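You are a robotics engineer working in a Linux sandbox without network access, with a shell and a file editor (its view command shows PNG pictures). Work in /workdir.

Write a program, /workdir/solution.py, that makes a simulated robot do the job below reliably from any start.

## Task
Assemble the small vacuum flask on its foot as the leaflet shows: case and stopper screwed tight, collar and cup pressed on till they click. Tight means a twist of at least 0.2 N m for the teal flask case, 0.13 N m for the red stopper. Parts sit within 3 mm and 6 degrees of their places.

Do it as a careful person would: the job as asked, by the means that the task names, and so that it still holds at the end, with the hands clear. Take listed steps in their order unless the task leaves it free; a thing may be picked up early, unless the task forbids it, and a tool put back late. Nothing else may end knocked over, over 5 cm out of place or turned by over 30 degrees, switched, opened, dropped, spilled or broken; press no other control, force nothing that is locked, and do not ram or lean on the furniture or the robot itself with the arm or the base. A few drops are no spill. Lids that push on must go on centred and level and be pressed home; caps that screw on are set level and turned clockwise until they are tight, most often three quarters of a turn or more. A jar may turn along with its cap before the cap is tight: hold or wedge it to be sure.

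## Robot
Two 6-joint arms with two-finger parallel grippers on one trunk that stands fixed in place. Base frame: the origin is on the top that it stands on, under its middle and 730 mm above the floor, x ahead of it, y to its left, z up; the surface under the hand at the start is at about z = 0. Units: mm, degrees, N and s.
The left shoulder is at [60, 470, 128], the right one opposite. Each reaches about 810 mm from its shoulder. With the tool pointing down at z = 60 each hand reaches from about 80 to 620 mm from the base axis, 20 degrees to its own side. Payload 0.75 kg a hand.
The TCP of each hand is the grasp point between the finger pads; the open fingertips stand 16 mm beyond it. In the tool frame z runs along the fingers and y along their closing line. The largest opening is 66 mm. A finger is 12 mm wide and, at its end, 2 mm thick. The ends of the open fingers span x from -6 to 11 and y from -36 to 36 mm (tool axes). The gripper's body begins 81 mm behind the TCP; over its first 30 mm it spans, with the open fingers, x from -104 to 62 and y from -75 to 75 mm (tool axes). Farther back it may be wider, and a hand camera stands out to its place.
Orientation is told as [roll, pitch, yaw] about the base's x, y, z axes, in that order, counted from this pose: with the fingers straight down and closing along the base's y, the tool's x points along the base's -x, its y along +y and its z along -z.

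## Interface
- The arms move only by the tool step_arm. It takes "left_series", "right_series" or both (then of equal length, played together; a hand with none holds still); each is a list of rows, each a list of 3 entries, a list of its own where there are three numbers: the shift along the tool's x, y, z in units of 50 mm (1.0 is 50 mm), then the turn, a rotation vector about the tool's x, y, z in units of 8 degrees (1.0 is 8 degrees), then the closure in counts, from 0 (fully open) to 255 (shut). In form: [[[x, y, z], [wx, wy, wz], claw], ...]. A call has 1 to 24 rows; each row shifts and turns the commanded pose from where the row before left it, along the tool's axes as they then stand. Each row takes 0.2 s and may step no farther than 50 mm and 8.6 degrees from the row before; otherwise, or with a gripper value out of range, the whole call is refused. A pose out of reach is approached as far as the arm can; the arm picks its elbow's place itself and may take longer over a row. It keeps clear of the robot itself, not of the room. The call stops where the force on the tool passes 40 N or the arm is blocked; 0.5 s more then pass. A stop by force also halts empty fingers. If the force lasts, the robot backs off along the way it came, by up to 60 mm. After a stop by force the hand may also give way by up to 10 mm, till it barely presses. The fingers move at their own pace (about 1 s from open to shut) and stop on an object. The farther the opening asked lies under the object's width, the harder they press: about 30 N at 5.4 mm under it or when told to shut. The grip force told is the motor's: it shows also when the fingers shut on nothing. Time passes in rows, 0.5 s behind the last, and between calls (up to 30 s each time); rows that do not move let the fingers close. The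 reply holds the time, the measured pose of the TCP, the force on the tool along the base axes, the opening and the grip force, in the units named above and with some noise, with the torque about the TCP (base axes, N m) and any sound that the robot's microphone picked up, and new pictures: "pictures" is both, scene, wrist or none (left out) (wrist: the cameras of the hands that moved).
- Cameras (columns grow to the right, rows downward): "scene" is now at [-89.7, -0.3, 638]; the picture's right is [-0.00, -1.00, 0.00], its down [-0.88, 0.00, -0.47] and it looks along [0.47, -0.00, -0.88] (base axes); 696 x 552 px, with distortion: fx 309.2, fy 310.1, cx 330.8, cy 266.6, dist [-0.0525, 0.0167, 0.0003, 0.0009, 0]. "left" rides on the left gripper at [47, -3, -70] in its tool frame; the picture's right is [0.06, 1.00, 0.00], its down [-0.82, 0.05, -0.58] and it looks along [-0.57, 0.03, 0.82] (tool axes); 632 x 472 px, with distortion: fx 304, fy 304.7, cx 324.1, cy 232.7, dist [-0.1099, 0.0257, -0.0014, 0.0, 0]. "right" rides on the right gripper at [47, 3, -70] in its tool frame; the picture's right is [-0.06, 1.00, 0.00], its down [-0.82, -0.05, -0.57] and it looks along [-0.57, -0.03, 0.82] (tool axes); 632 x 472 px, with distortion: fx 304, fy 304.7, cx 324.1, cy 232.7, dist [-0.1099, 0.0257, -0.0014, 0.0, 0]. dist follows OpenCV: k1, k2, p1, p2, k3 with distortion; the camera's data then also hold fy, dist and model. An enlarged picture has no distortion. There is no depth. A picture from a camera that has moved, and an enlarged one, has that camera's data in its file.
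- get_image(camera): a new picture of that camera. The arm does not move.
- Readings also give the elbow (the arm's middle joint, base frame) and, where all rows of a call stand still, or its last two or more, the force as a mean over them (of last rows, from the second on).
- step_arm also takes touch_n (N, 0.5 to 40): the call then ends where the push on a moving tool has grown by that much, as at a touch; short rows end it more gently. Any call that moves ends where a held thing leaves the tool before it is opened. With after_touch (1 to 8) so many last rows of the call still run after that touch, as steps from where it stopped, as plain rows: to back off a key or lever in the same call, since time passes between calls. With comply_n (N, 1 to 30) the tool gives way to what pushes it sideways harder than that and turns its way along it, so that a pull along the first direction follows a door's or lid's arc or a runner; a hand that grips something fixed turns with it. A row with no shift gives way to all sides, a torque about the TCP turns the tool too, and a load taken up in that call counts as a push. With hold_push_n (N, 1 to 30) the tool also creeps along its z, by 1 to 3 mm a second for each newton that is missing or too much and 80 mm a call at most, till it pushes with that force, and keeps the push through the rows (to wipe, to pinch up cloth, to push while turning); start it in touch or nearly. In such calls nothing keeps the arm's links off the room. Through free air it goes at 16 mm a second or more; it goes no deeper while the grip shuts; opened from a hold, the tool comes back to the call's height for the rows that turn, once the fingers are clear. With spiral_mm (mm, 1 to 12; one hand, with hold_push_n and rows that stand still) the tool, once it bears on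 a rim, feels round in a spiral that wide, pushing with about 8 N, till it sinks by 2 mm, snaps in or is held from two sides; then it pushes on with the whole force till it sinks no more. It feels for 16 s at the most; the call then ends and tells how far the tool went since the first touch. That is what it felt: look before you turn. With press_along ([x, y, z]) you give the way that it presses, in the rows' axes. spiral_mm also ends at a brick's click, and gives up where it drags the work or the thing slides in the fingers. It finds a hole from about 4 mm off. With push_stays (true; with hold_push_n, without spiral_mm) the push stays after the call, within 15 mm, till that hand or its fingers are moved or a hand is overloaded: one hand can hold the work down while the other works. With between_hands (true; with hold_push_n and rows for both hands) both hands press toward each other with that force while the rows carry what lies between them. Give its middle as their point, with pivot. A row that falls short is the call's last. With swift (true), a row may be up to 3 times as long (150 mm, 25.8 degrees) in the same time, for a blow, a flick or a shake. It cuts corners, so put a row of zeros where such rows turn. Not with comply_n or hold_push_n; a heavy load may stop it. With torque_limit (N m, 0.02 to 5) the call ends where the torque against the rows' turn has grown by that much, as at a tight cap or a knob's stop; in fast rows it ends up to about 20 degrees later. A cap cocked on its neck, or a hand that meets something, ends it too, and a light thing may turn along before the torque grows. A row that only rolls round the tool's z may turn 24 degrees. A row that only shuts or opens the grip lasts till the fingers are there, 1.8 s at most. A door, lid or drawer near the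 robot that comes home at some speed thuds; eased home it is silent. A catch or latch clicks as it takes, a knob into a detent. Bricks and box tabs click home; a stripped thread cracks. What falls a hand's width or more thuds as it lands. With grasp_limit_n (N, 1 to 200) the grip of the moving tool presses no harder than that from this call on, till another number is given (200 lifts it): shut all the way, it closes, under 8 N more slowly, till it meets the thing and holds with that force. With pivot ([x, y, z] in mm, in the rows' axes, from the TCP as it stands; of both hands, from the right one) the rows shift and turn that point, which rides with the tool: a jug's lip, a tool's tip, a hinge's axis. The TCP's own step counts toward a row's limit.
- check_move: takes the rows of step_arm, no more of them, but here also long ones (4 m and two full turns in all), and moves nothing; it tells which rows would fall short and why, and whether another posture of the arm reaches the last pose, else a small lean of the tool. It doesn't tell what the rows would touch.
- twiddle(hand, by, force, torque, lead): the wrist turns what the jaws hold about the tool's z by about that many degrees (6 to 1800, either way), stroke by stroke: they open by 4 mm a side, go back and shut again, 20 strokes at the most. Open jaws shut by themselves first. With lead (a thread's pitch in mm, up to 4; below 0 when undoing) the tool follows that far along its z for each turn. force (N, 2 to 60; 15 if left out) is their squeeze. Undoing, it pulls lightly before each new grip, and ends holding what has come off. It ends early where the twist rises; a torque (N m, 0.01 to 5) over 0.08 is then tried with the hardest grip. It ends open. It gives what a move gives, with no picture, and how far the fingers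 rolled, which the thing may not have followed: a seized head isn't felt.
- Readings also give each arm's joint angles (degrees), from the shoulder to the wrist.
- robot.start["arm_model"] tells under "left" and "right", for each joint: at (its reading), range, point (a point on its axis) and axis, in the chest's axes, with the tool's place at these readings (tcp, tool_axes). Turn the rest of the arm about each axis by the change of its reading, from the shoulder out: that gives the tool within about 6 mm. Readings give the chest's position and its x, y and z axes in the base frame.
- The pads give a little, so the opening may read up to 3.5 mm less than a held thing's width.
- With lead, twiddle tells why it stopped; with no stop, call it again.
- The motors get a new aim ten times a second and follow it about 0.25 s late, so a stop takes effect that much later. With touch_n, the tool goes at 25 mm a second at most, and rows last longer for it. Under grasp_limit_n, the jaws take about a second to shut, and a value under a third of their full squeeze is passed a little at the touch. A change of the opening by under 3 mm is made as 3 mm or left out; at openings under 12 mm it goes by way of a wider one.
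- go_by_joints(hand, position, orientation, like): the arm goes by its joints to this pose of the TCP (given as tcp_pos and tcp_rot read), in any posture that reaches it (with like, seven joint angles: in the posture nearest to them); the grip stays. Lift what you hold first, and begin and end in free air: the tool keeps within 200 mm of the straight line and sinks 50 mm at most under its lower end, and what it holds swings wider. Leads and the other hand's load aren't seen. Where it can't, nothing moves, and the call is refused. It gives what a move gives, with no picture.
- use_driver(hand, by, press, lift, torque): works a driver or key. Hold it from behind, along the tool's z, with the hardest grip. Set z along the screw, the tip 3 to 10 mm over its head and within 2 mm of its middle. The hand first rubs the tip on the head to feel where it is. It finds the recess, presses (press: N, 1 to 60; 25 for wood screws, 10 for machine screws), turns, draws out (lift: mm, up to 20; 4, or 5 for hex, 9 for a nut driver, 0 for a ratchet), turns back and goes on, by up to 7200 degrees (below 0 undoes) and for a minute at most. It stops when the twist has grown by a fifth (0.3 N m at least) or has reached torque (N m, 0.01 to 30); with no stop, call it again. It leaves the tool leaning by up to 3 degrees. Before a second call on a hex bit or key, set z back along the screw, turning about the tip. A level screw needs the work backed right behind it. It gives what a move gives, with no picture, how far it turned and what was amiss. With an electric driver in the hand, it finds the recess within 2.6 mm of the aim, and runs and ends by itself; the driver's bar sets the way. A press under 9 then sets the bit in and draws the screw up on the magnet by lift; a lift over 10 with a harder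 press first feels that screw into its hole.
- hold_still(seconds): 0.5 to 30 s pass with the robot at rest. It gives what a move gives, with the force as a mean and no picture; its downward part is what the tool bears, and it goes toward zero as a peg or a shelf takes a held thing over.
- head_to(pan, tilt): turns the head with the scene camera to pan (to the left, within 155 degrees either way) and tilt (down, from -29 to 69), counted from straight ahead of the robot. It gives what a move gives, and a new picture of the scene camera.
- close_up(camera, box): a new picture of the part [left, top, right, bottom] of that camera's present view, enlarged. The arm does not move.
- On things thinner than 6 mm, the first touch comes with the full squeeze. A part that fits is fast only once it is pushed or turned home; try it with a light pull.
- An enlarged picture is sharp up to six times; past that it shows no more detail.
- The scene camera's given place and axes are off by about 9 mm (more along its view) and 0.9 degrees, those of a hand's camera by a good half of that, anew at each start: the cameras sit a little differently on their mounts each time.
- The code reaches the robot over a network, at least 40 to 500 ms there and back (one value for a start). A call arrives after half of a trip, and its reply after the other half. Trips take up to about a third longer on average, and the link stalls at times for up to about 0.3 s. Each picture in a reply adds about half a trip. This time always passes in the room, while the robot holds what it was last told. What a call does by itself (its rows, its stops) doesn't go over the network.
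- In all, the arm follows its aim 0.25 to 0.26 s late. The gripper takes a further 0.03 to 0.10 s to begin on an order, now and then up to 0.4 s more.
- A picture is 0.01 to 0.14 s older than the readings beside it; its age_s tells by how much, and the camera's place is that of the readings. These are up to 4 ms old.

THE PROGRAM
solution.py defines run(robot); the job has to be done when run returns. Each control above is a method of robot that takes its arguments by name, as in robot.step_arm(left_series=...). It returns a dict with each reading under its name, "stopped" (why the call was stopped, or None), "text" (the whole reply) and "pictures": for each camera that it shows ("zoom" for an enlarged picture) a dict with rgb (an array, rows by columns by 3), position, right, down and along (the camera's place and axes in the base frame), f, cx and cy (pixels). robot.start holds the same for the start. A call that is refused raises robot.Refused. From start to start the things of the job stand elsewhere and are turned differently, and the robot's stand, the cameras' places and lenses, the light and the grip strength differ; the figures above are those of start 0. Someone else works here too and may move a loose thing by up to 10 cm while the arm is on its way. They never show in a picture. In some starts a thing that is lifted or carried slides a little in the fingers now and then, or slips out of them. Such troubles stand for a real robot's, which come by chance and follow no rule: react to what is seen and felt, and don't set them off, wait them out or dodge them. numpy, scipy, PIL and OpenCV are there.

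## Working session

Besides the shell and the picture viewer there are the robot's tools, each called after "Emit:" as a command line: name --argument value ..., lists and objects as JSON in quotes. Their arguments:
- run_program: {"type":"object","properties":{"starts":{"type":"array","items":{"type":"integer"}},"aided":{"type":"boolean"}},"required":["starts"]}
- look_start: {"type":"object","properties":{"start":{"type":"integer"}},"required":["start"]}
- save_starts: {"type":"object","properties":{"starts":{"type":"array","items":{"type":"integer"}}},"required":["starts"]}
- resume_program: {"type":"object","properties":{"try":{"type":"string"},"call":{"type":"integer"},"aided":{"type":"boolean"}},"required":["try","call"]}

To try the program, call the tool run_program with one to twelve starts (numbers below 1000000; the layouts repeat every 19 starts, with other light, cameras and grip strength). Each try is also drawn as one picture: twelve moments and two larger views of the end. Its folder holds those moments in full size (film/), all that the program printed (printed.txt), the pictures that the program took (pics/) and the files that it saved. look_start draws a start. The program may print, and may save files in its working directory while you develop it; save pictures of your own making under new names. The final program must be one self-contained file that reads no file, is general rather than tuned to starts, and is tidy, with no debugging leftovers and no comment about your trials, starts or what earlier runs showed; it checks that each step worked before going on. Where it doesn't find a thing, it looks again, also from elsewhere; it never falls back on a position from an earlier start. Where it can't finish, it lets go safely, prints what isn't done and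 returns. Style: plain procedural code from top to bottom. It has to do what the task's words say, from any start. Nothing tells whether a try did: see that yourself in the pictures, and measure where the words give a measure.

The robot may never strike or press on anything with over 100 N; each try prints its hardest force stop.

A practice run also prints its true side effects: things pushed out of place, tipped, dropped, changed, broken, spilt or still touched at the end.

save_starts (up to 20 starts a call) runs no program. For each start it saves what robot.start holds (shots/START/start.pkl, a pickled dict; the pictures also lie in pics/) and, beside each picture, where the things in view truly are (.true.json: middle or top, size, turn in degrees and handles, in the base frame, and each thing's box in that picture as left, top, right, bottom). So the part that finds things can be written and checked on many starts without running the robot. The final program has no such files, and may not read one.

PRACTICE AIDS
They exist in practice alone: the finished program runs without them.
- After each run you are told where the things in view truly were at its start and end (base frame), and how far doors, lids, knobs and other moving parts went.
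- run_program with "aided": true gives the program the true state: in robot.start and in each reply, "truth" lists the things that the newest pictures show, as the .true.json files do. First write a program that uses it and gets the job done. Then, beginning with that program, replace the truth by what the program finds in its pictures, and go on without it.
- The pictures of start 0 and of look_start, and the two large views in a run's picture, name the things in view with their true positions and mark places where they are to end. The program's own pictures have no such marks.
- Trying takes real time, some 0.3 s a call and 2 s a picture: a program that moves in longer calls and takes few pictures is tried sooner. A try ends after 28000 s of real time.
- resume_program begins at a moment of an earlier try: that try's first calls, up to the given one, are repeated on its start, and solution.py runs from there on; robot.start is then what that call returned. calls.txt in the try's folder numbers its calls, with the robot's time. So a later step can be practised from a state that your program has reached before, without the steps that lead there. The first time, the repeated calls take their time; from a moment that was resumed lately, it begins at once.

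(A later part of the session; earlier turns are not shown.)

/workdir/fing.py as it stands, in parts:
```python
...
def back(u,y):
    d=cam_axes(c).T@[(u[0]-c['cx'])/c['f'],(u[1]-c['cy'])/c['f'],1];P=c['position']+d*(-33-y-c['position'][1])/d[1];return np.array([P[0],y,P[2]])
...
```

```bash
mkdir -p /workdir/src && cd /workdir && cat > src/10_geometry.py <<'E'
"""Assemble the small vacuum flask on its foot.

Everything is measured by matching the outlines of known shapes to the edges in the
pictures. One Kalman filter holds the poses of the parts, the places of the cameras and
the errors of both arms, so every picture also refines the calibration.

Units are mm and degrees. A pose is a 4 x 4 matrix in the base frame. A part's own frame
has its origin in the middle of its lower end and z along its axis, as it sits in the flask.
"""
import warnings
from itertools import product
from types import SimpleNamespace

import cv2
import numpy as np
from numpy.linalg import inv, norm
from scipy.spatial.transform import Rotation

HANDS = ("left", "right")
PARTS = ("cushion", "liner", "ring", "seal", "case", "collar", "stopper", "cup")

# Sections (radius, height) of the round things, counter-clockwise.
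PROFILE = {
    "foot": [(0, 5), (33.5, 5), (33.5, 17.2), (24.95, 17.2), (24.95, 26.6), (21.85, 26.6),
             (20.6, 25.3), (20.6, 16.5), (0, 16.5)],
    "stand": [(0, 0), (31, 0), (31, 42), (24.5, 42), (24.5, 15), (0, 15)],
    "cushion": [(6.9, 0), (18.5, 0), (20, 1.5), (20, 18), (19, 19), (11, 19), (6.9, 15)],
    "liner": [(0, 0), (2.5, 0), (4.5, 4), (4.5, 14), (15.5, 14), (21, 16.5), (23.5, 22),
              (23.5, 121), (21, 126), (14.7, 129), (14.7, 151), (11.5, 151), (11.5, 130),
              (0, 130)],
    "ring": [(21, 0), (25.5, 0), (25.5, 9), (23, 13), (15.55, 13), (15.55, 5.1)],
    "seal": [(15.7, 0), (19, 0), (19, 10), (18, 11), (11.5, 11), (11.5, 8.3), (15.7, 8.3)],
    "case": [(27, 0), (29.5, 0), (29.5, 147), (26, 147), (26, 157), (22.45, 157),
             (22.45, 176), (17, 176), (17, 157), (27, 144)],
    "collar": [(12.9, 0), (16.05, 0), (16.05, 11), (23, 11), (24.5, 21), (14.9, 21),
               (12.9, 19)],
    "stopper": [(0, 0), (12, 0), (12, 13), (18.5, 13), (18.5, 28), (17.5, 29), (0, 29)],
    "cup": [(27, 0), (29.5, 0), (29.5, 40.7), (24, 58), (0, 58), (0, 55), (22, 55),
            (27, 40.7)],
}
RADIUS = {name: max(r for r, z in section) for name, section in PROFILE.items()}
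HEIGHT = {name: max(z for r, z in section) for name, section in PROFILE.items()}

# The plate under the foot and its four clamps, as (low corner, high corner).
PLATE = np.array([[(-50, -55, 0), (50, 55, 5)],
                  [(33.2, -12, 5), (44, 12, 14.2)], [(-44, -12, 5), (-33.2, 12, 14.2)],
                  [(-12, 33.2, 5), (12, 44, 14.2)], [(-12, -44, 5), (12, -33.2, 14.2)]])


# ---------------------------------------------------------------- poses

def frame(place=(0, 0, 0), turn=(0, 0, 0)):
    """The pose with this position and rotation vector."""
    pose = np.eye(4)
    pose[:3, :3] = cv2.Rodrigues(np.radians(np.array(turn, float)))[0]
    pose[:3, 3] = place
    return pose


def nudged(pose, step):
    """The pose after a shift and a turn along its own axes."""
    return pose @ frame(step[:3], step[3:])


def gap(start, end):
    """The shift and turn, along the first pose's axes, that lead to the second."""
    step = inv(start) @ end
    return np.r_[step[:3, 3], Rotation.from_matrix(step[:3, :3]).as_rotvec(degrees=True)]


def apply(pose, points):
    return np.asarray(points, float) @ pose[:3, :3].T + pose[:3, 3]


def lifted(pose, height):
    return frame((0, 0, height)) @ pose


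def angle(a, b):
    return np.degrees(np.arccos(np.clip(np.dot(a, b) / (norm(a) * norm(b)), -1, 1)))


# ---------------------------------------------------------------- the arms

SHOULDER = {"left": np.array([60.0, 470, 128]), "right": np.array([60.0, -470, 128])}
JOINT_SIGN = {"left": np.array([-1, 1, 1, -1, 1, -1]), "right": np.ones(6)}
JOINT_AXIS = np.eye(3)[[2, 1, 1, 0, 1, 0]]
JOINT_STEP = np.array([(0, 0, 0), (0, 0, 0), (59.55, 0, 300), (300, 0, 0), (0, 0, 0), (0, 0, 0)])
FLANGE = frame((199.8, 0, 0), (0, 90, 0))
DOWN = frame(turn=(0, 180, 0))

# The joint ranges in use: they keep the elbows off the trunk and the room beside the table.
JOINT_LOW = np.array([-40, -28, 17, -150, 12, -171])
JOINT_HIGH = np.array([75.5, 66, 170, 150, 122, 171])


def link_poses(hand, joints):
    """The poses of the six joints and of the tool."""
    pose, poses = frame(SHOULDER[hand]), []
    turns = JOINT_SIGN[hand] * joints - [0, 0, 90, 0, 0, 0]
    for step, axis, turn in zip(JOINT_STEP, JOINT_AXIS, turns):
        pose = pose @ frame(step, axis * turn)
        poses.append(pose)
    return poses + [pose @ FLANGE]


def joints_for(hand, tool):
    """The joint angles that put the tool there; the arm stretches toward what is too far."""
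    wrist = tool[:3, 3] - FLANGE[0, 3] * tool[:3, 2] - SHOULDER[hand]
    upper, fore, far = norm(JOINT_STEP[2]), JOINT_STEP[3, 0], norm(wrist)
    at_shoulder, at_elbow = np.degrees(np.arccos(np.clip(
        [(upper ** 2 + far ** 2 - fore ** 2) / (2 * upper * far),
         (upper ** 2 + fore ** 2 - far ** 2) / (2 * upper * fore)], -1, 1)))
    crank = angle(JOINT_STEP[2], (0, 0, 1))
    waist = np.degrees(np.arctan2(wrist[1], wrist[0]))
    shoulder = angle(wrist, (0, 0, 1)) - at_shoulder - crank
    elbow = 180 - at_elbow + crank
    forearm = frame(turn=(0, 0, waist)) @ frame(turn=(0, shoulder + elbow - 90, 0))
    rest = forearm[:3, :3].T @ tool[:3, :3] @ FLANGE[:3, :3].T
    roll, bend, spin = np.degrees([np.arctan2(rest[1, 0], -rest[2, 0]),
                                   np.arccos(np.clip(rest[0, 0], -1, 1)),
                                   np.arctan2(rest[0, 1], rest[0, 2])])
    return JOINT_SIGN[hand] * np.array([waist, shoulder, elbow, roll, bend, spin])


def joint_loads(hand, joints):
    """The pull of gravity on each joint, in units of roughly the forearm's."""
    poses = link_poses(hand, joints)
    masses = ((2, 0.3, poses[2][:3, 3]), (3, 0.7, poses[3][:3, 3]),
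              (6, 0.5, apply(poses[6], (-20, 0, 0))))
    loads = np.zeros(6)
    for j in range(6):
        axis = poses[j][:3, :3] @ JOINT_AXIS[j] * JOINT_SIGN[hand][j]
        arm = sum(mass * (place - poses[j][:3, 3]) for link, mass, place in masses if link > j)
        loads[j] = (axis[1] * arm[0] - axis[0] * arm[1]) / 300
    return loads


def joint_errors(hand, joints, errors):
    """How far the true joint angles lie from those read: offsets, flex and a local rest."""
    return errors[:6] + errors[6:12] * joint_loads(hand, joints) + errors[12:]


def hand_boxes(opening):
    """The gripper as boxes in the tool frame: the fingers first, from their tips back."""
    boxes = []
    for x0, x1, thick, z0, z1 in ((-4, 10, 6, 8, 17), (-12, 13, 16, -12, 8),
                                  (-20, 20, 26, -45, -12), (-25, 25, 32, -81, -45)):
        boxes += [[(x0, opening / 2, z0), (x1, opening / 2 + thick, z1)],
                  [(x0, -opening / 2 - thick, z0), (x1, -opening / 2, z1)]]
    return np.array(boxes + [[(-35, -75, -111), (35, 75, -81)], [(-104, -35, -140), (0, 35, -92)],
                             [(-40, -35, -200), (40, 35, -111)], [(35, -25, -105), (62, 25, -65)]])


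def leaning(tilt, heading=0):
    """A tool pointing down, then tilted toward the heading; above 0 its camera goes under."""
    return frame(turn=(0, 0, heading)) @ frame(turn=(0, -tilt, 0)) @ DOWN


E
cat > src/20_estimate.py <<'E'
# ---------------------------------------------------------------- the estimate

ARM_ERRORS = np.r_[np.zeros(6), 0, 0.45, -0.6, 2.5, 2, 0, np.zeros(6)]
ARM_DOUBT = np.r_[2, 2, 2, 4, 2, 2, 0, 0.3, 0.5, 1.2, 1, 0, 0.04, 0.04, 0.05, 0.12, 0.1, 0.1]
ON_TABLE = np.array([1, 1, 0.1, 0.1, 0.1, 0])


def new_job(robot):
    """All that is known: readings, poses with their parents, and their joint covariance."""
    job = SimpleNamespace(robot=robot, slot={}, pose={}, parent={}, tool={}, joints={},
                          opening={}, aim={}, claw={hand: 0 for hand in HANDS},
                          errors={hand: ARM_ERRORS.copy() for hand in HANDS},
                          wall=None, done=[])
    size = 0
    for name in HANDS + ("left camera", "right camera", "scene camera", *PROFILE):
        count = len(ARM_ERRORS) if name in HANDS else 6
        job.slot[name] = np.arange(size, size + count)
        size += count
    job.cover = np.zeros((size, size))
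    take_readings(job, robot.start)
    for hand in HANDS:
        job.cover[job.slot[hand], job.slot[hand]] = ARM_DOUBT ** 2
        mount = inv(job.tool[hand]) @ camera_pose(robot.start["pictures"][hand])
        put(job, hand + " camera", hand, mount, [4.5, 4.5, 4.5, 0.6, 0.6, 0.6])
        job.aim[hand] = None
    return job


def camera_pose(picture):
    pose = frame(picture["position"])
    axes = np.column_stack([picture["right"], picture["down"], picture["along"]])
    pose[:3, :3] = Rotation.from_matrix(axes).as_matrix()
    return pose


def take_readings(job, reply):
    """Note where the arms are; their local errors are forgotten as far as they have moved."""
    for hand in HANDS:
        tool = frame(reply[hand + "_tcp_pos"])
        turn = Rotation.from_euler("xyz", reply[hand + "_tcp_rot"], degrees=True)
        tool[:3, :3] = turn.as_matrix() @ DOWN[:3, :3]
        joints = joints_for(hand, tool)
        keep = np.exp(-(norm(joints - job.joints.get(hand, joints)) / 50) ** 1.5)
        local = job.slot[hand][12:]
        job.errors[hand][12:] *= keep
        job.cover[local] *= keep
        job.cover[:, local] *= keep
        job.cover[local, local] += (1 - keep ** 2) * ARM_DOUBT[12:] ** 2
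        job.tool[hand], job.joints[hand] = tool, joints
        job.opening[hand] = reply[hand + "_opening"]
    job.reply = reply


def put(job, name, parent, pose, doubt):
    """Believe that a thing is at this pose on its parent, give or take along its own axes."""
    slot = job.slot[name]
    job.pose[name], job.parent[name] = pose, parent
    job.cover[slot] = job.cover[:, slot] = 0
    job.cover[slot, slot] = np.square(doubt)


def loosen(job, name, doubt):
    """Allow that a thing has moved by about this much."""
    job.cover[job.slot[name], job.slot[name]] += np.square(doubt)


def tool_at(job, hand, joints, change=0):
    """The true pose of the tool when the joints read so."""
    return link_poses(hand, joints + joint_errors(hand, joints, job.errors[hand] + change))[6]


def reading_for(job, hand, tool):
    """What the joints have to read for the tool to be truly there."""
    joints = joints_for(hand, tool)
    return joints - joint_errors(hand, joints, job.errors[hand])


def where(job, name, change=None):
    """A thing's pose in the base frame, optionally after a change of the estimate."""
    if name is None:
        return np.eye(4)
    own = np.zeros(len(job.slot[name])) if change is None else change[job.slot[name]]
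    if name in HANDS:
        return tool_at(job, name, job.joints[name], own)
    return where(job, job.parent[name], change) @ nudged(job.pose[name], own)


def relation(job, viewer, name):
    """A thing's pose as seen from another, and how that depends on the estimate."""
    pose = inv(where(job, viewer)) @ where(job, name)
    slope = np.zeros((6, len(job.cover)))
    for link in (viewer, name):
        while link is not None:
            for i in job.slot[link]:
                if job.cover[i, i] > 0:
                    change = np.zeros(len(job.cover))
                    change[i] = 0.01
                    moved = inv(where(job, viewer, change)) @ where(job, name, change)
                    slope[:, i] = gap(pose, moved) / 0.01
            link = job.parent.get(link)
    return pose, slope


def absorb(job, fit):
    """Correct the whole estimate by what the match of one outline has shown."""
    gain = job.cover @ fit.slope.T @ inv(fit.before)
    change = gain @ fit.step
    job.cover -= gain @ (fit.before - fit.after) @ gain.T
    job.cover = (job.cover + job.cover.T) / 2
    for hand in HANDS:
        job.errors[hand] += change[job.slot[hand]]
    for name in job.pose:
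        job.pose[name] = nudged(job.pose[name], change[job.slot[name]])


E
cat > src/30_outline.py <<'E'
# ---------------------------------------------------------------- outlines

# The edges of an open finger that its camera sees, with y counted from the pad.
FINGER_EDGES = np.array([[(8.5, 0, 16), (-1, -0.1, 15.8)], [(-1, -0.1, 15.8), (-11.7, 2.9, -12.6)],
                         [(8.3, 1.9, 17.2), (10.2, 7.85, 5.8)]])


def behind_round(section, points, eye):
    """Which points a solid of revolution hides from the eye, all in the solid's frame."""
    a = np.array(section, float)
    b = np.roll(a, -1, 0)
    px, py, pz = points.T[:, :, None]
    dx, dy, dz = (eye - points).T[:, :, None]
    flat = a[:, 1] == b[:, 1]
    with np.errstate(all="ignore"):
        t = (a[flat, 1] - pz) / dz
        r = np.hypot(px + t * dx, py + t * dy)
        hidden = ((t > 0) & (t < 1) & ((r - a[flat, 0]) * (r - b[flat, 0]) < 0)).any(1)
        a, b = a[~flat], b[~flat]
        taper = (b[:, 0] - a[:, 0]) / (b[:, 1] - a[:, 1])
        r = a[:, 0] + taper * (pz - a[:, 1])
        square, linear = dx * dx + dy * dy - (taper * dz) ** 2, px * dx + py * dy - r * taper * dz
        root = np.sqrt(linear ** 2 - square * (px * px + py * py - r * r))
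        for t in ((-linear - root) / square, (-linear + root) / square):
            z = pz + t * dz
            hidden |= ((t > 0) & (t < 1) & ((z - a[:, 1]) * (z - b[:, 1]) < 0)).any(1)
    return hidden


def behind_boxes(boxes, points, eye):
    """Which points these boxes hide from the eye."""
    t = (boxes - points[:, None, None]) / (eye - points + 1e-9)[:, None, None]
    enter, leave = t.min(2).max(2), t.max(2).min(2)
    return ((enter < leave) & (leave > 0) & (enter < 1)).any(1)


def round_edges(section, eye, spacing):
    """Points and tangents of the rims and silhouettes of a solid of revolution."""
    a = np.array(section, float)
    run = np.roll(a, -1, 0) - a
    normal = run[:, ::-1] * [1, -1] / norm(run, axis=1)[:, None]
    far, facing = np.hypot(eye[0], eye[1]), np.arctan2(eye[1], eye[0])
    rows = []
    for i, (r, z) in enumerate(a):
        if r > 0:
            turn = np.linspace(0, 2 * np.pi, int(2 * np.pi * r / spacing) + 4, endpoint=False)
            below, above = [n[0] * (far * np.cos(turn - facing) - r) + n[1] * (eye[2] - z) > 0
                            for n in (normal[i - 1], normal[i])]
            sharp = normal[i - 1] @ normal[i] < 0.75
            out = normal[i - 1] + normal[i]
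            rows += [(t, r, 0, z, 0, 1, 0, out[0], 0, out[1])
                     for t in turn[(below != above) | (below & sharp)]]
        if normal[i, 0] > 0.05:
            reach = r - normal[i, 1] * (eye[2] - z) / normal[i, 0]
            if abs(reach) < far:
                count = max(1, int(norm(run[i]) / spacing))
                rows += [(facing + side * np.arccos(reach / far), r + u * run[i, 0], 0,
                          z + u * run[i, 1], run[i, 0], 0, run[i, 1], normal[i, 0], 0, normal[i, 1])
                         for side in (-1, 1) for u in (np.arange(count) + 0.5) / count]
    rows = np.array(rows)
    turn = Rotation.from_rotvec(rows[:, :1] * [0, 0, 1])
    points, tangents, outward = (turn.apply(rows[:, k:k + 3]) for k in (1, 4, 7))
    seen = ~behind_round(section, points + 0.15 * outward, eye)
    return points[seen], tangents[seen] / norm(tangents[seen], axis=1)[:, None]


def straight_edges(lines, spacing):
    points, tangents = [], []
    for start, end in lines:
        count = int(norm(end - start) / spacing)
        points += [start + (end - start) * (k + 1) / (count + 1) for k in range(count)]
        tangents += [(end - start) / norm(end - start)] * count
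    return np.array(points), np.array(tangents)


def foot_edges(eye):
    """The upper edges of the plate, its clamps and the foot's eight flats, and the boss."""
    corners = np.pi / 8 + np.pi / 4 * np.arange(8)
    loops = [np.c_[35.72 * np.cos(corners), 35.72 * np.sin(corners), np.full(8, 17.3)]]
    loops += [np.array([(x0, y0, z), (x1, y0, z), (x1, y1, z), (x0, y1, z)])
              for (x0, y0, _), (x1, y1, z) in PLATE]
    points, tangents = straight_edges(
        [line for loop in loops for line in zip(loop, np.roll(loop, -1, 0))], 3)
    above = points + [0, 0, 0.2]
    seen = ~behind_boxes(PLATE, above, eye) & ~behind_round(PROFILE["foot"], above, eye)
    rims, along = round_edges(PROFILE["foot"], eye, 3)
    boss = rims[:, 2] > 26
    return np.r_[points[seen], rims[boss]], np.r_[tangents[seen], along[boss]]


def visible_edges(job, viewer, name, poses=None):
    """The edges of a thing, in its frame, that nothing known hides from a camera."""
    poses = poses or {other: where(job, other) for other in (*HANDS, *job.pose)}
    eye = (inv(poses[name]) @ poses[viewer])[:3, 3]
    if name in HANDS:
        finger = FINGER_EDGES + [0, job.opening[name] / 2, 0]
        return straight_edges(np.r_[finger, finger * [1, -1, 1]], 0.7)
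    if name == "foot":
        points, tangents = foot_edges(eye)
    else:
        points, tangents = round_edges(PROFILE[name], eye, 1.5 if HEIGHT[name] < 100 else 2.5)
    seen = np.ones(len(points), bool)
    for other in poses:
        into = inv(poses[other])
        there, origin = apply(into @ poses[name], points), (into @ poses[viewer])[:3, 3]
        if other in HANDS:
            boxes = hand_boxes(job.opening[other])
            seen &= ~behind_boxes(boxes[:8] if viewer.startswith(other) else boxes, there, origin)
        elif other in PROFILE and other != name:
            seen &= ~behind_round(PROFILE[other], there + 0.3 * (origin - there) / norm(eye), origin)
    return points[seen], tangents[seen]


# ---------------------------------------------------------------- matching outlines to pictures

def prepared(picture, viewer):
    """A picture with what the matching needs: even noise, and edge directions."""
    smooth = cv2.GaussianBlur(16 * np.sqrt(picture["rgb"].astype(np.float32) + 8), (0, 0), 1)
    across, down = (cv2.Sobel(smooth, cv2.CV_32F, *order) / 8 for order in ((1, 0), (0, 1)))
    doubled = np.dstack([(across ** 2 - down ** 2).sum(2), (2 * across * down).sum(2)])
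    power = norm(doubled, axis=2)
    grain = max(0.5, np.sqrt(np.median(power)))
    ridges = cv2.GaussianBlur(doubled / (power + 12 * grain ** 2)[..., None], (0, 0), 1.5)
    return dict(picture, viewer=viewer, smooth=smooth, ridges=ridges, grain=grain)


def project(picture, points):
    """The pixels of points that are given in the camera's frame."""
    depth = np.maximum(points[..., 2], 1e-3)
    x, y = points[..., 0] / depth, points[..., 1] / depth
    k1, k2, p1, p2 = picture.get("dist", np.zeros(4))[:4]
    r2 = np.minimum(x * x + y * y, 3)
    swell = 1 + k1 * r2 + k2 * r2 * r2
    x, y = (x * swell + 2 * p1 * x * y + p2 * (r2 + 2 * x * x),
            y * swell + 2 * p2 * x * y + p1 * (r2 + 2 * y * y))
    return np.stack([picture["cx"] + picture["f"] * x,
                     picture["cy"] + picture.get("fy", picture["f"]) * y], -1)


def in_picture(picture, pose, points, margin=5):
    local = apply(pose, points)
    pixels = project(picture, local)
    inside = (pixels > margin) & (pixels < np.array(picture["rgb"].shape[1::-1]) - margin)
    return inside.all(-1) & (local[..., 2] > 0.5 * norm(local, axis=-1))


def drawn(picture, pose, points, tangents):
    """Pixels and normals of an outline, and how the pixels follow a step of its pose."""
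    pixels = project(picture, apply(pose, points))
    by_shift = np.stack([project(picture, apply(pose, points + 0.01 * axis)) - pixels
                         for axis in np.eye(3)], -1) / 0.01
    along = (by_shift @ tangents[..., None])[..., 0]
    normals = along[:, ::-1] * [1, -1] / (norm(along, axis=1)[:, None] + 1e-9)
    by_turn = np.radians(np.cross(points[:, None], by_shift))
    return pixels, normals, np.concatenate([by_shift, by_turn], -1)


def nearest_edges(picture, pixels, normals, reach):
    """How far along each normal the likeliest edge lies, and whether there is one."""
    steps = np.arange(-reach - 2, reach + 3)
    section = 0
    for beside in (-2, 0, 2):
        at = (pixels + beside * normals[:, ::-1] * [1, -1])[:, None]
        at = (at + steps[:, None] * normals[:, None]).astype(np.float32)
        section = section + cv2.remap(picture["smooth"], at, None, cv2.INTER_LINEAR,
                                      borderMode=cv2.BORDER_REPLICATE) / 3
    rise = norm(section[:, 2:] - section[:, :-2], axis=2) / 2 / picture["grain"]
    middle, steps = rise[:, 1:-1], steps[2:-2]
    peak = (middle >= rise[:, :-2]) & (middle > rise[:, 2:]) & (middle > 1.8)
    worth = peak * np.minimum(middle, 6) * np.exp(-(steps / reach) ** 2)
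    best, row = worth.argmax(1), np.arange(len(pixels))
    left, top, right = rise[row, best], rise[row, best + 1], rise[row, best + 2]
    fine = np.clip(0.5 * (left - right) / (left - 2 * top + right - 1e-9), -0.5, 0.5)
    return steps[best] + fine, worth[row, best] > 0


def rough_step(picture, pose, points, tangents, cover):
    """Search the whole range of likely poses for the one whose outline meets most edges."""
    pixels, normals, slope = drawn(picture, pose, points, tangents)
    size, axes = np.linalg.eigh(cover)
    root = axes * np.sqrt(size)
    slide = slope.mean(0) @ root
    warp = (normals[:, None] @ (slope @ root - slide))[:, 0]
    _, spread, ways = np.linalg.svd(warp / np.sqrt(len(points)), full_matrices=False)
    grids = [np.arange(-n, n + 1) * 2.5 / s for s in spread[:2] for n in [min(7, int(s * 1.2 + 0.5))]]
    drift = slide @ slide.T + np.eye(2)
    reach = int(min(110, 3.5 * np.sqrt(drift.diagonal().max())))
    shifts = np.mgrid[-reach:reach + 1, -reach:reach + 1][::-1].transpose(1, 2, 0)
    unlikely = (shifts @ inv(drift) * shifts).sum(-1)
    first, second = np.pad(picture["ridges"].transpose(2, 0, 1), [(0, 0)] + [(reach, reach)] * 2)
    every = slice(None, None, max(1, len(points) // 120))
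    best = -np.inf, pixels
    for amounts in product(*grids):
        trial = nudged(pose, root @ (amounts @ ways[:2]))
        moved, normals, _ = drawn(picture, trial, points, tangents)
        moved += pixels.mean(0) - moved.mean(0)
        corners = np.clip(moved[every].round(), 0, np.array(picture["rgb"].shape[1::-1]) - 1)
        score = np.zeros(unlikely.shape, np.float32)
        for (u, v), (a, b) in zip(corners.astype(int), normals[every].tolist()):
            window = slice(v, v + 2 * reach + 1), slice(u, u + 2 * reach + 1)
            score += (a * a - b * b) * first[window] + 2 * a * b * second[window]
        score = score / len(corners) - 0.004 * (unlikely + np.dot(amounts, amounts))
        if score.max() > best[0]:
            best = score.max(), moved + shifts.reshape(-1, 2)[score.argmax()]
    step = np.zeros(6)
    for _ in range(3):
        pixels, _, slope = drawn(picture, nudged(pose, step), points, tangents)
        slope = slope.reshape(-1, 6)
        wanted = slope.T @ ((best[1] - pixels).ravel() + slope @ step)
        step = np.linalg.solve(slope.T @ slope + 4 * len(points) * inv(cover) / 10, wanted)
    return step


def match(job, picture, name):
    """Fit a thing's outline to a picture. Gives the share of it that met edges, among others."""
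    viewer = picture["viewer"]
    pose, slope = relation(job, viewer, name)
    sight = inv(pose)[:3, 3]
    shape_doubt = np.diag([0.1, 0.1, 0.1, 0.05, 0.05, 0.05]) ** 2
    shape_doubt[:3, :3] += np.outer(sight, sight) * (0.1 / RADIUS.get(name, 20)) ** 2
    before = slope @ job.cover @ slope.T + shape_doubt
    fit = SimpleNamespace(slope=slope, before=before, after=before, step=np.zeros(6),
                          share=0.0, count=0, surprise=0.0, pose=where(job, name))
    poses = {other: where(job, other) for other in (*HANDS, *job.pose)}
    for reach in (None, 4, 3, 3, 2, 2):
        if reach in (None, 4):
            poses[name] = poses[viewer] @ nudged(pose, fit.step)
            points, tangents = visible_edges(job, viewer, name, poses)
            inside = in_picture(picture, nudged(pose, fit.step), points)
            points, tangents = points[inside], tangents[inside]
            if len(points) < 20:
                return fit
        if reach is None:
            fit.step = rough_step(picture, pose, points, tangents, before)
            continue
        pixels, normals, by_step = drawn(picture, nudged(pose, fit.step), points, tangents)
        rows = (normals[:, None] @ by_step)[:, 0]
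        offset, found = nearest_edges(picture, pixels, normals, reach)
        offset += rows @ fit.step
        for _ in range(4):
            miss = offset - rows @ fit.step
            weight = found / (1 + (miss / (0.25 * reach)) ** 2) * 100 / len(points)
            fit.after = inv(rows.T @ (rows * weight[:, None]) + inv(before))
            fit.step = fit.after @ rows.T @ (weight * offset)
    fit.share, fit.count = np.mean(found & (abs(miss) < 1)), len(points)
    fit.surprise = np.sqrt(fit.step @ inv(before) @ fit.step)
    fit.pose = poses[viewer] @ nudged(pose, fit.step)
    return fit


def measure(job, picture, name, share=0.5):
    """Match a thing and, where the match is good and believable, take it into the estimate."""
    fit = match(job, picture, name)
    good = fit.share >= share and fit.surprise < 6
    if good:
        absorb(job, fit)
    return good


E
cat > src/50_motion.py <<'E'
# ---------------------------------------------------------------- moving

def act(job, control, **arguments):
    """Call one of the robot's controls and take in its readings."""
    reply = getattr(job.robot, control)(**arguments)
    take_readings(job, reply)
    return reply


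def photograph(job, camera, box=None):
    """A new picture of a camera, or an enlarged part of its view."""
    if box is None:
        picture = act(job, "get_image", camera=camera)["pictures"][camera]
    else:
        picture = job.robot.close_up(camera=camera, box=[int(v) for v in box])["pictures"]["zoom"]
    return prepared(picture, camera + " camera")


def joint_lag(hand, joints):
    """How far the joints sag from their aim, and how far friction holds them to either side."""
    loads = joint_loads(hand, joints)
    return (loads * [0, 0.63, 0.35, 0.5, 0.5, 0],
            np.array([0.13, 0.05, 0.05, 0.2, 0.22, 0.22]) + abs(loads) * [0, 0.42, 0.33, 0, 0, 0])


def take_aim(job, hand):
    """Give the arm a known aim again, just where it stands."""
    joints = job.joints[hand] - joint_lag(hand, job.joints[hand])[0]
    tool = link_poses(hand, joints)[6]
    with warnings.catch_warnings():
        warnings.simplefilter("ignore")
        turn = Rotation.from_matrix((tool @ inv(DOWN))[:3, :3]).as_euler("xyz", degrees=True)
    act(job, "go_by_joints", hand=hand, position=tool[:3, 3].tolist(), orientation=turn.tolist(),
        like=np.insert(joints, 2, 0).tolist())
    job.aim[hand] = tool


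def send_rows(job, hand, steps, **options):
    """Send shifts and turns of the aim. False where the robot ended them early."""
    for first in range(0, len(steps), 24):
        chunk = steps[first:first + 24]
        rows = [[(step[:3] / 50).tolist(), (step[3:] / 8).tolist(), job.claw[hand]] for step in chunk]
        reply = act(job, "step_arm", **{hand + "_series": rows}, **options)
        if reply["stopped"] or "hold_push_n" in options:
            job.aim[hand] = None
            return not reply["stopped"]
        if job.aim[hand] is not None:
            for step in chunk:
                job.aim[hand] = nudged(job.aim[hand], step)
    return True


def follow(job, hand, path, pace=40, **options):
    """Lead the joints through these readings, aiming off by their sag and friction."""
    joints = job.joints[hand]
    sag, friction = joint_lag(hand, joints)
    aim = job.aim[hand]
    if aim is None:
        aim = link_poses(hand, joints - sag)[6]
    ahead = joints_for(hand, aim) - joints + sag
    pull = np.clip(ahead / friction, -1, 1)
    rest = ahead - pull * friction
    steps = []
    for target in path:
        pull = np.clip(pull + (target - joints) / 0.15, -1, 1)
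        rest = rest * np.exp(-norm(target - joints) / 40)
        joints = target
        sag, friction = joint_lag(hand, joints)
        new_aim = link_poses(hand, joints - sag + pull * friction + rest)[6]
        whole = gap(aim, new_aim)
        count = int(max(norm(whole[:3]) / max(pace, 25), norm(whole[3:]) / 8.3)) + 1
        between = [nudged(aim, whole * k / count) for k in range(count + 1)]
        steps += [gap(a, b) for a, b in zip(between, between[1:])]
        aim = new_aim
    return send_rows(job, hand, steps, **options)


def straight_path(job, hand, start, goal, pace):
    whole = gap(start, goal)
    count = int(max(norm(whole[:3]) / pace, norm(whole[3:]) / 6)) + 1
    return [reading_for(job, hand, nudged(start, whole * (k + 1) / count)) for k in range(count)]


def slide_to(job, hand, goal, pace=15, **options):
    """Move the tool in a straight line, by so many mm a row."""
    return follow(job, hand, straight_path(job, hand, where(job, hand), goal, pace), **options)


def settle(job, hand, goal, point=(0, 0, 0), within=0.7):
    """Correct the tool's pose until a point that rides with it is where it should be."""
    for _ in range(8):
        if norm(apply(where(job, hand), point) - apply(goal, point)) < within:
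            return True
        if not slide_to(job, hand, goal):
            break
    return False


def joint_path(hand, start, goal, pace):
    """Evenly spaced joint readings from one posture to another."""
    tools = [link_poses(hand, joints)[6] for joints in np.linspace(start, goal, 7)]
    steps = [gap(a, b) for a, b in zip(tools, tools[1:])]
    count = int(6 * max(max(norm(s[:3]) / pace, norm(s[3:]) / 7.5) for s in steps)) + 1
    return list(np.linspace(start, goal, count + 1)[1:])


E
cat > /workdir/devtools.py <<'E'

# ======== development only
import pickle
np.set_printoptions(precision=2,suppress=True,linewidth=170)
TRUE={'cushion':'black liner cushion','liner':'silvered glass liner','ring':'orange shoulder ring','seal':'white mouth seal','case':'teal flask case','collar':'cream pouring collar','stopper':'red stopper','cup':'cream cup','foot':'flask foot'}
LOG=[]
def truth_of(reply,name):
    t=reply.get('truth') or []
    if isinstance(t,dict): t=t.get('things',t)
    for x in t:
        if x['name']==TRUE.get(name,name): return x
def overlay(job,picture,name,fit,tag):
    im=cv2.resize(picture['rgb'],None,fx=2,fy=2,interpolation=cv2.INTER_CUBIC)
    poses={o:where(job,o) for o in (*HANDS,*job.pose)}
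    for pose,col in((poses[name],(255,0,255)),(fit.pose,(0,255,0))):
        poses[name]=pose;P,T=visible_edges(job,picture['viewer'],name,poses)
        for u in project(picture,apply(inv(poses[picture['viewer']])@pose,P)):
            if abs(u).max()<5000: cv2.circle(im,(int(round(u[0]*2+.5)),int(round(u[1]*2+.5))),1,col,-1)
    if not picture['viewer'].startswith('scene'): im=np.ascontiguousarray(im[::-1,::-1])
    cv2.putText(im,tag,(10,30),0,.9,(255,255,0),2);return im
_match=match;COUNT=[0]
def match(job,picture,name):
    fit=_match(job,picture,name);COUNT[0]+=1
    tag=f"{COUNT[0]:03d} {picture['viewer'][:5]} {name} share {fit.share:.2f} n {fit.count} surprise {fit.surprise:.1f}"
    print('   ',tag,'step',fit.step,'sd',np.sqrt(fit.before.diagonal()[:3]))
    if SAVE:
        cv2.imwrite(f'm{COUNT[0]:03d}_{name}.jpg',overlay(job,picture,name,fit,tag)[...,::-1],[cv2.IMWRITE_JPEG_QUALITY,85])
        state={k:v for k,v in vars(job).items() if k not in('robot','reply','scene','lens')}
        pickle.dump((name,{k:v for k,v in picture.items() if k not in('smooth','ridges')},state,fit.pose,job.reply.get('truth')),open(f'm{COUNT[0]:03d}_{name}.pkl','wb'))
    return fit
SAVE=True
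E
cat > /tmp/p1.py <<'E'
def run(robot):
    job=new_job(robot)
    print(robot.start.get('truth'))
    for hand in HANDS:
        measure(job,prepared(robot.start['pictures'][hand],hand+' camera'),hand)
    for hand in HANDS:
        take_aim(job,hand)
        goal=frame((250,SHOULDER[hand][1],280))@DOWN
        follow(job,hand,joint_path(hand,job.joints[hand],reading_for(job,hand,goal),40))
        print(hand,gap(goal,where(job,hand)),job.reply['time_s'])
    r=act(job,'head_to',pan=0,tilt=63);pics=[r['pictures']['scene']];tr=r['truth']
    put(job,'scene camera',None,camera_pose(pics[0]),[7,7,10,1,1,1])
    for xs in((-60,260),(220,540)):
      for ys in((-560,-160),(-200,200),(160,560)):
        px=project(pics[0],apply(inv(where(job,'scene camera')),[(x,y,0) for x in xs for y in ys]))
        box=np.clip(np.r_[px.min(0),px.max(0)],0,[695,551,695,551])
        pics.append(robot.close_up(camera='scene',box=[int(v) for v in box])['pictures']['zoom'])
    pickle.dump((pics,tr),open('scene.pkl','wb'))
E
cat > build.sh <<'E'
#!/bin/sh
# usage: build.sh [extra files...]
cd /workdir; cat src/[0-9]*.py > core.py; cat core.py "$@" > solution.py; python3 -m py_compile solution.py
E
chmod +x build.sh; ./build.sh devtools.py /tmp/p1.py; cat > /tmp/t4.py <<'E'
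import sys; sys.path.insert(0,'/workdir')
from solution import *
import solution,time
solution.SAVE=False
for i in range(6):
    s=pickle.load(open(f'/workdir/shots/{i}/start.pkl','rb'))
    job=new_job(SimpleNamespace(start=s))
    for h in HANDS:
        print(job.joints[h]-np.delete(s[h+'_joint angles'],2), gap(link_poses(h,job.joints[h])[6],job.tool[h]))
        t=time.time();measure(job,prepared(s['pictures'][h],h+' camera'),h);print(time.time()-t)
E
python3 /tmp/t4.py; python3 -c "
import json;d=json.load(open('/workdir/shots/0/pics/000_scene.true.json'));print(d if isinstance(d,list) else d.keys())" | cut -c1-900
```

```text
[ 0.   -0.1   0.1  -0.02 -0.03  0.11] [ 0.  0. -0. -0.  0.  0.]
    001 left  left share 1.00 n 148 surprise 1.8 step [-3.8   2.17 -4.51  0.47 -0.19 -0.45] sd [4.57 4.59 4.54]
0.12759876251220703
[-0.03 -0.11  0.17 -0.04 -0.09  0.05] [ 0. -0. -0.  0.  0. -0.]
    002 right right share 1.00 n 148 surprise 2.1 step [-2.57 -0.07  6.2   0.57  0.07 -0.67] sd [4.57 4.59 4.54]
0.11064648628234863
[ 0.03 -0.03 -0.09  0.01  0.03  0.03] [ 0.  0. -0. -0.  0. -0.]
    003 left  left share 1.00 n 148 surprise 1.0 step [ 0.57 -3.36 -1.3   0.34  0.2  -0.04] sd [4.57 4.59 4.54]
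0.11987471580505371
[ 0.01 -0.02  0.01 -0.03 -0.06  0.02] [ 0.  0.  0. -0. -0. -0.]
    004 right right share 1.00 n 148 surprise 1.1 step [-0.49  0.78  2.47 -0.12 -0.35 -0.42] sd [4.57 4.59 4.54]
0.11061215400695801
[-0.05 -0.04 -0.02  0.03  0.    0.06] [ 0.  0.  0. -0.  0.  0.]
    005 left  left share 1.00 n 148 surprise 1.7 step [-0.1  -2.48  6.33  0.37 -0.19 -0.13] sd [4.57 4.59 4.54]
0.12057733535766602
[-0.04  0.   -0.07 -0.06  0.07  0.06] [ 0. -0. -0.  0.  0. -0.]
    006 right right share 1.00 n 148 surprise 2.5 step [-6.31  8.62  1.69 -0.25 -0.15 -0.52] sd [4.57 4.59 4.54]
0.11966991424560547
[ 0.08 -0.01  0.13 -0.01 -0.09  0.07] [ 0.  0.  0.  0. -0.  0.]
    007 left  left share 1.00 n 148 surprise 2.0 step [-4.57  5.94  0.92 -0.5  -0.36  0.44] sd [4.57 4.59 4.54]
0.1175849437713623
[ 0.01 -0.05  0.04 -0.01 -0.05  0.  ] [ 0. -0.  0.  0.  0.  0.]
    008 right right share 1.00 n 148 surprise 2.0 step [ 4.25 -2.26 -6.23  0.2  -0.36 -0.33] sd [4.57 4.59 4.54]
0.11731624603271484
[ 0.05 -0.04  0.12 -0.1  -0.08  0.14] [ 0.  0.  0.  0. -0.  0.]
    009 left  left share 0.99 n 148 surprise 2.4 step [-8.42  4.25  4.63 -0.   -0.49 -0.31] sd [4.57 4.59 4.54]
0.11785650253295898
[ 0.04 -0.03  0.03 -0.03 -0.1   0.03] [ 0. -0.  0.  0.  0. -0.]
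    010 right right share 1.00 n 148 surprise 1.7 step [-0.52  5.79 -4.68  0.02 -0.2  -0.29] sd [4.57 4.59 4.54]
0.10720610618591309
[ 0.01  0.05 -0.17 -0.05  0.12  0.03] [-0. -0.  0. -0.  0. -0.]
    011 left  left share 1.00 n 148 surprise 1.4 step [-3.51  1.22  1.98  0.05 -0.62 -0.11] sd [4.56 4.59 4.54]
0.11858057975769043
[ 0.02  0.04 -0.08 -0.03 -0.01  0.01] [ 0. -0. -0. -0. -0.  0.]
    012 right right share 1.00 n 148 surprise 1.6 step [-2.99 -2.25  5.83  0.09 -0.15 -0.13] sd [4.57 4.59 4.54]
0.10857582092285156
dict_keys(['time_s', 'things'])
```

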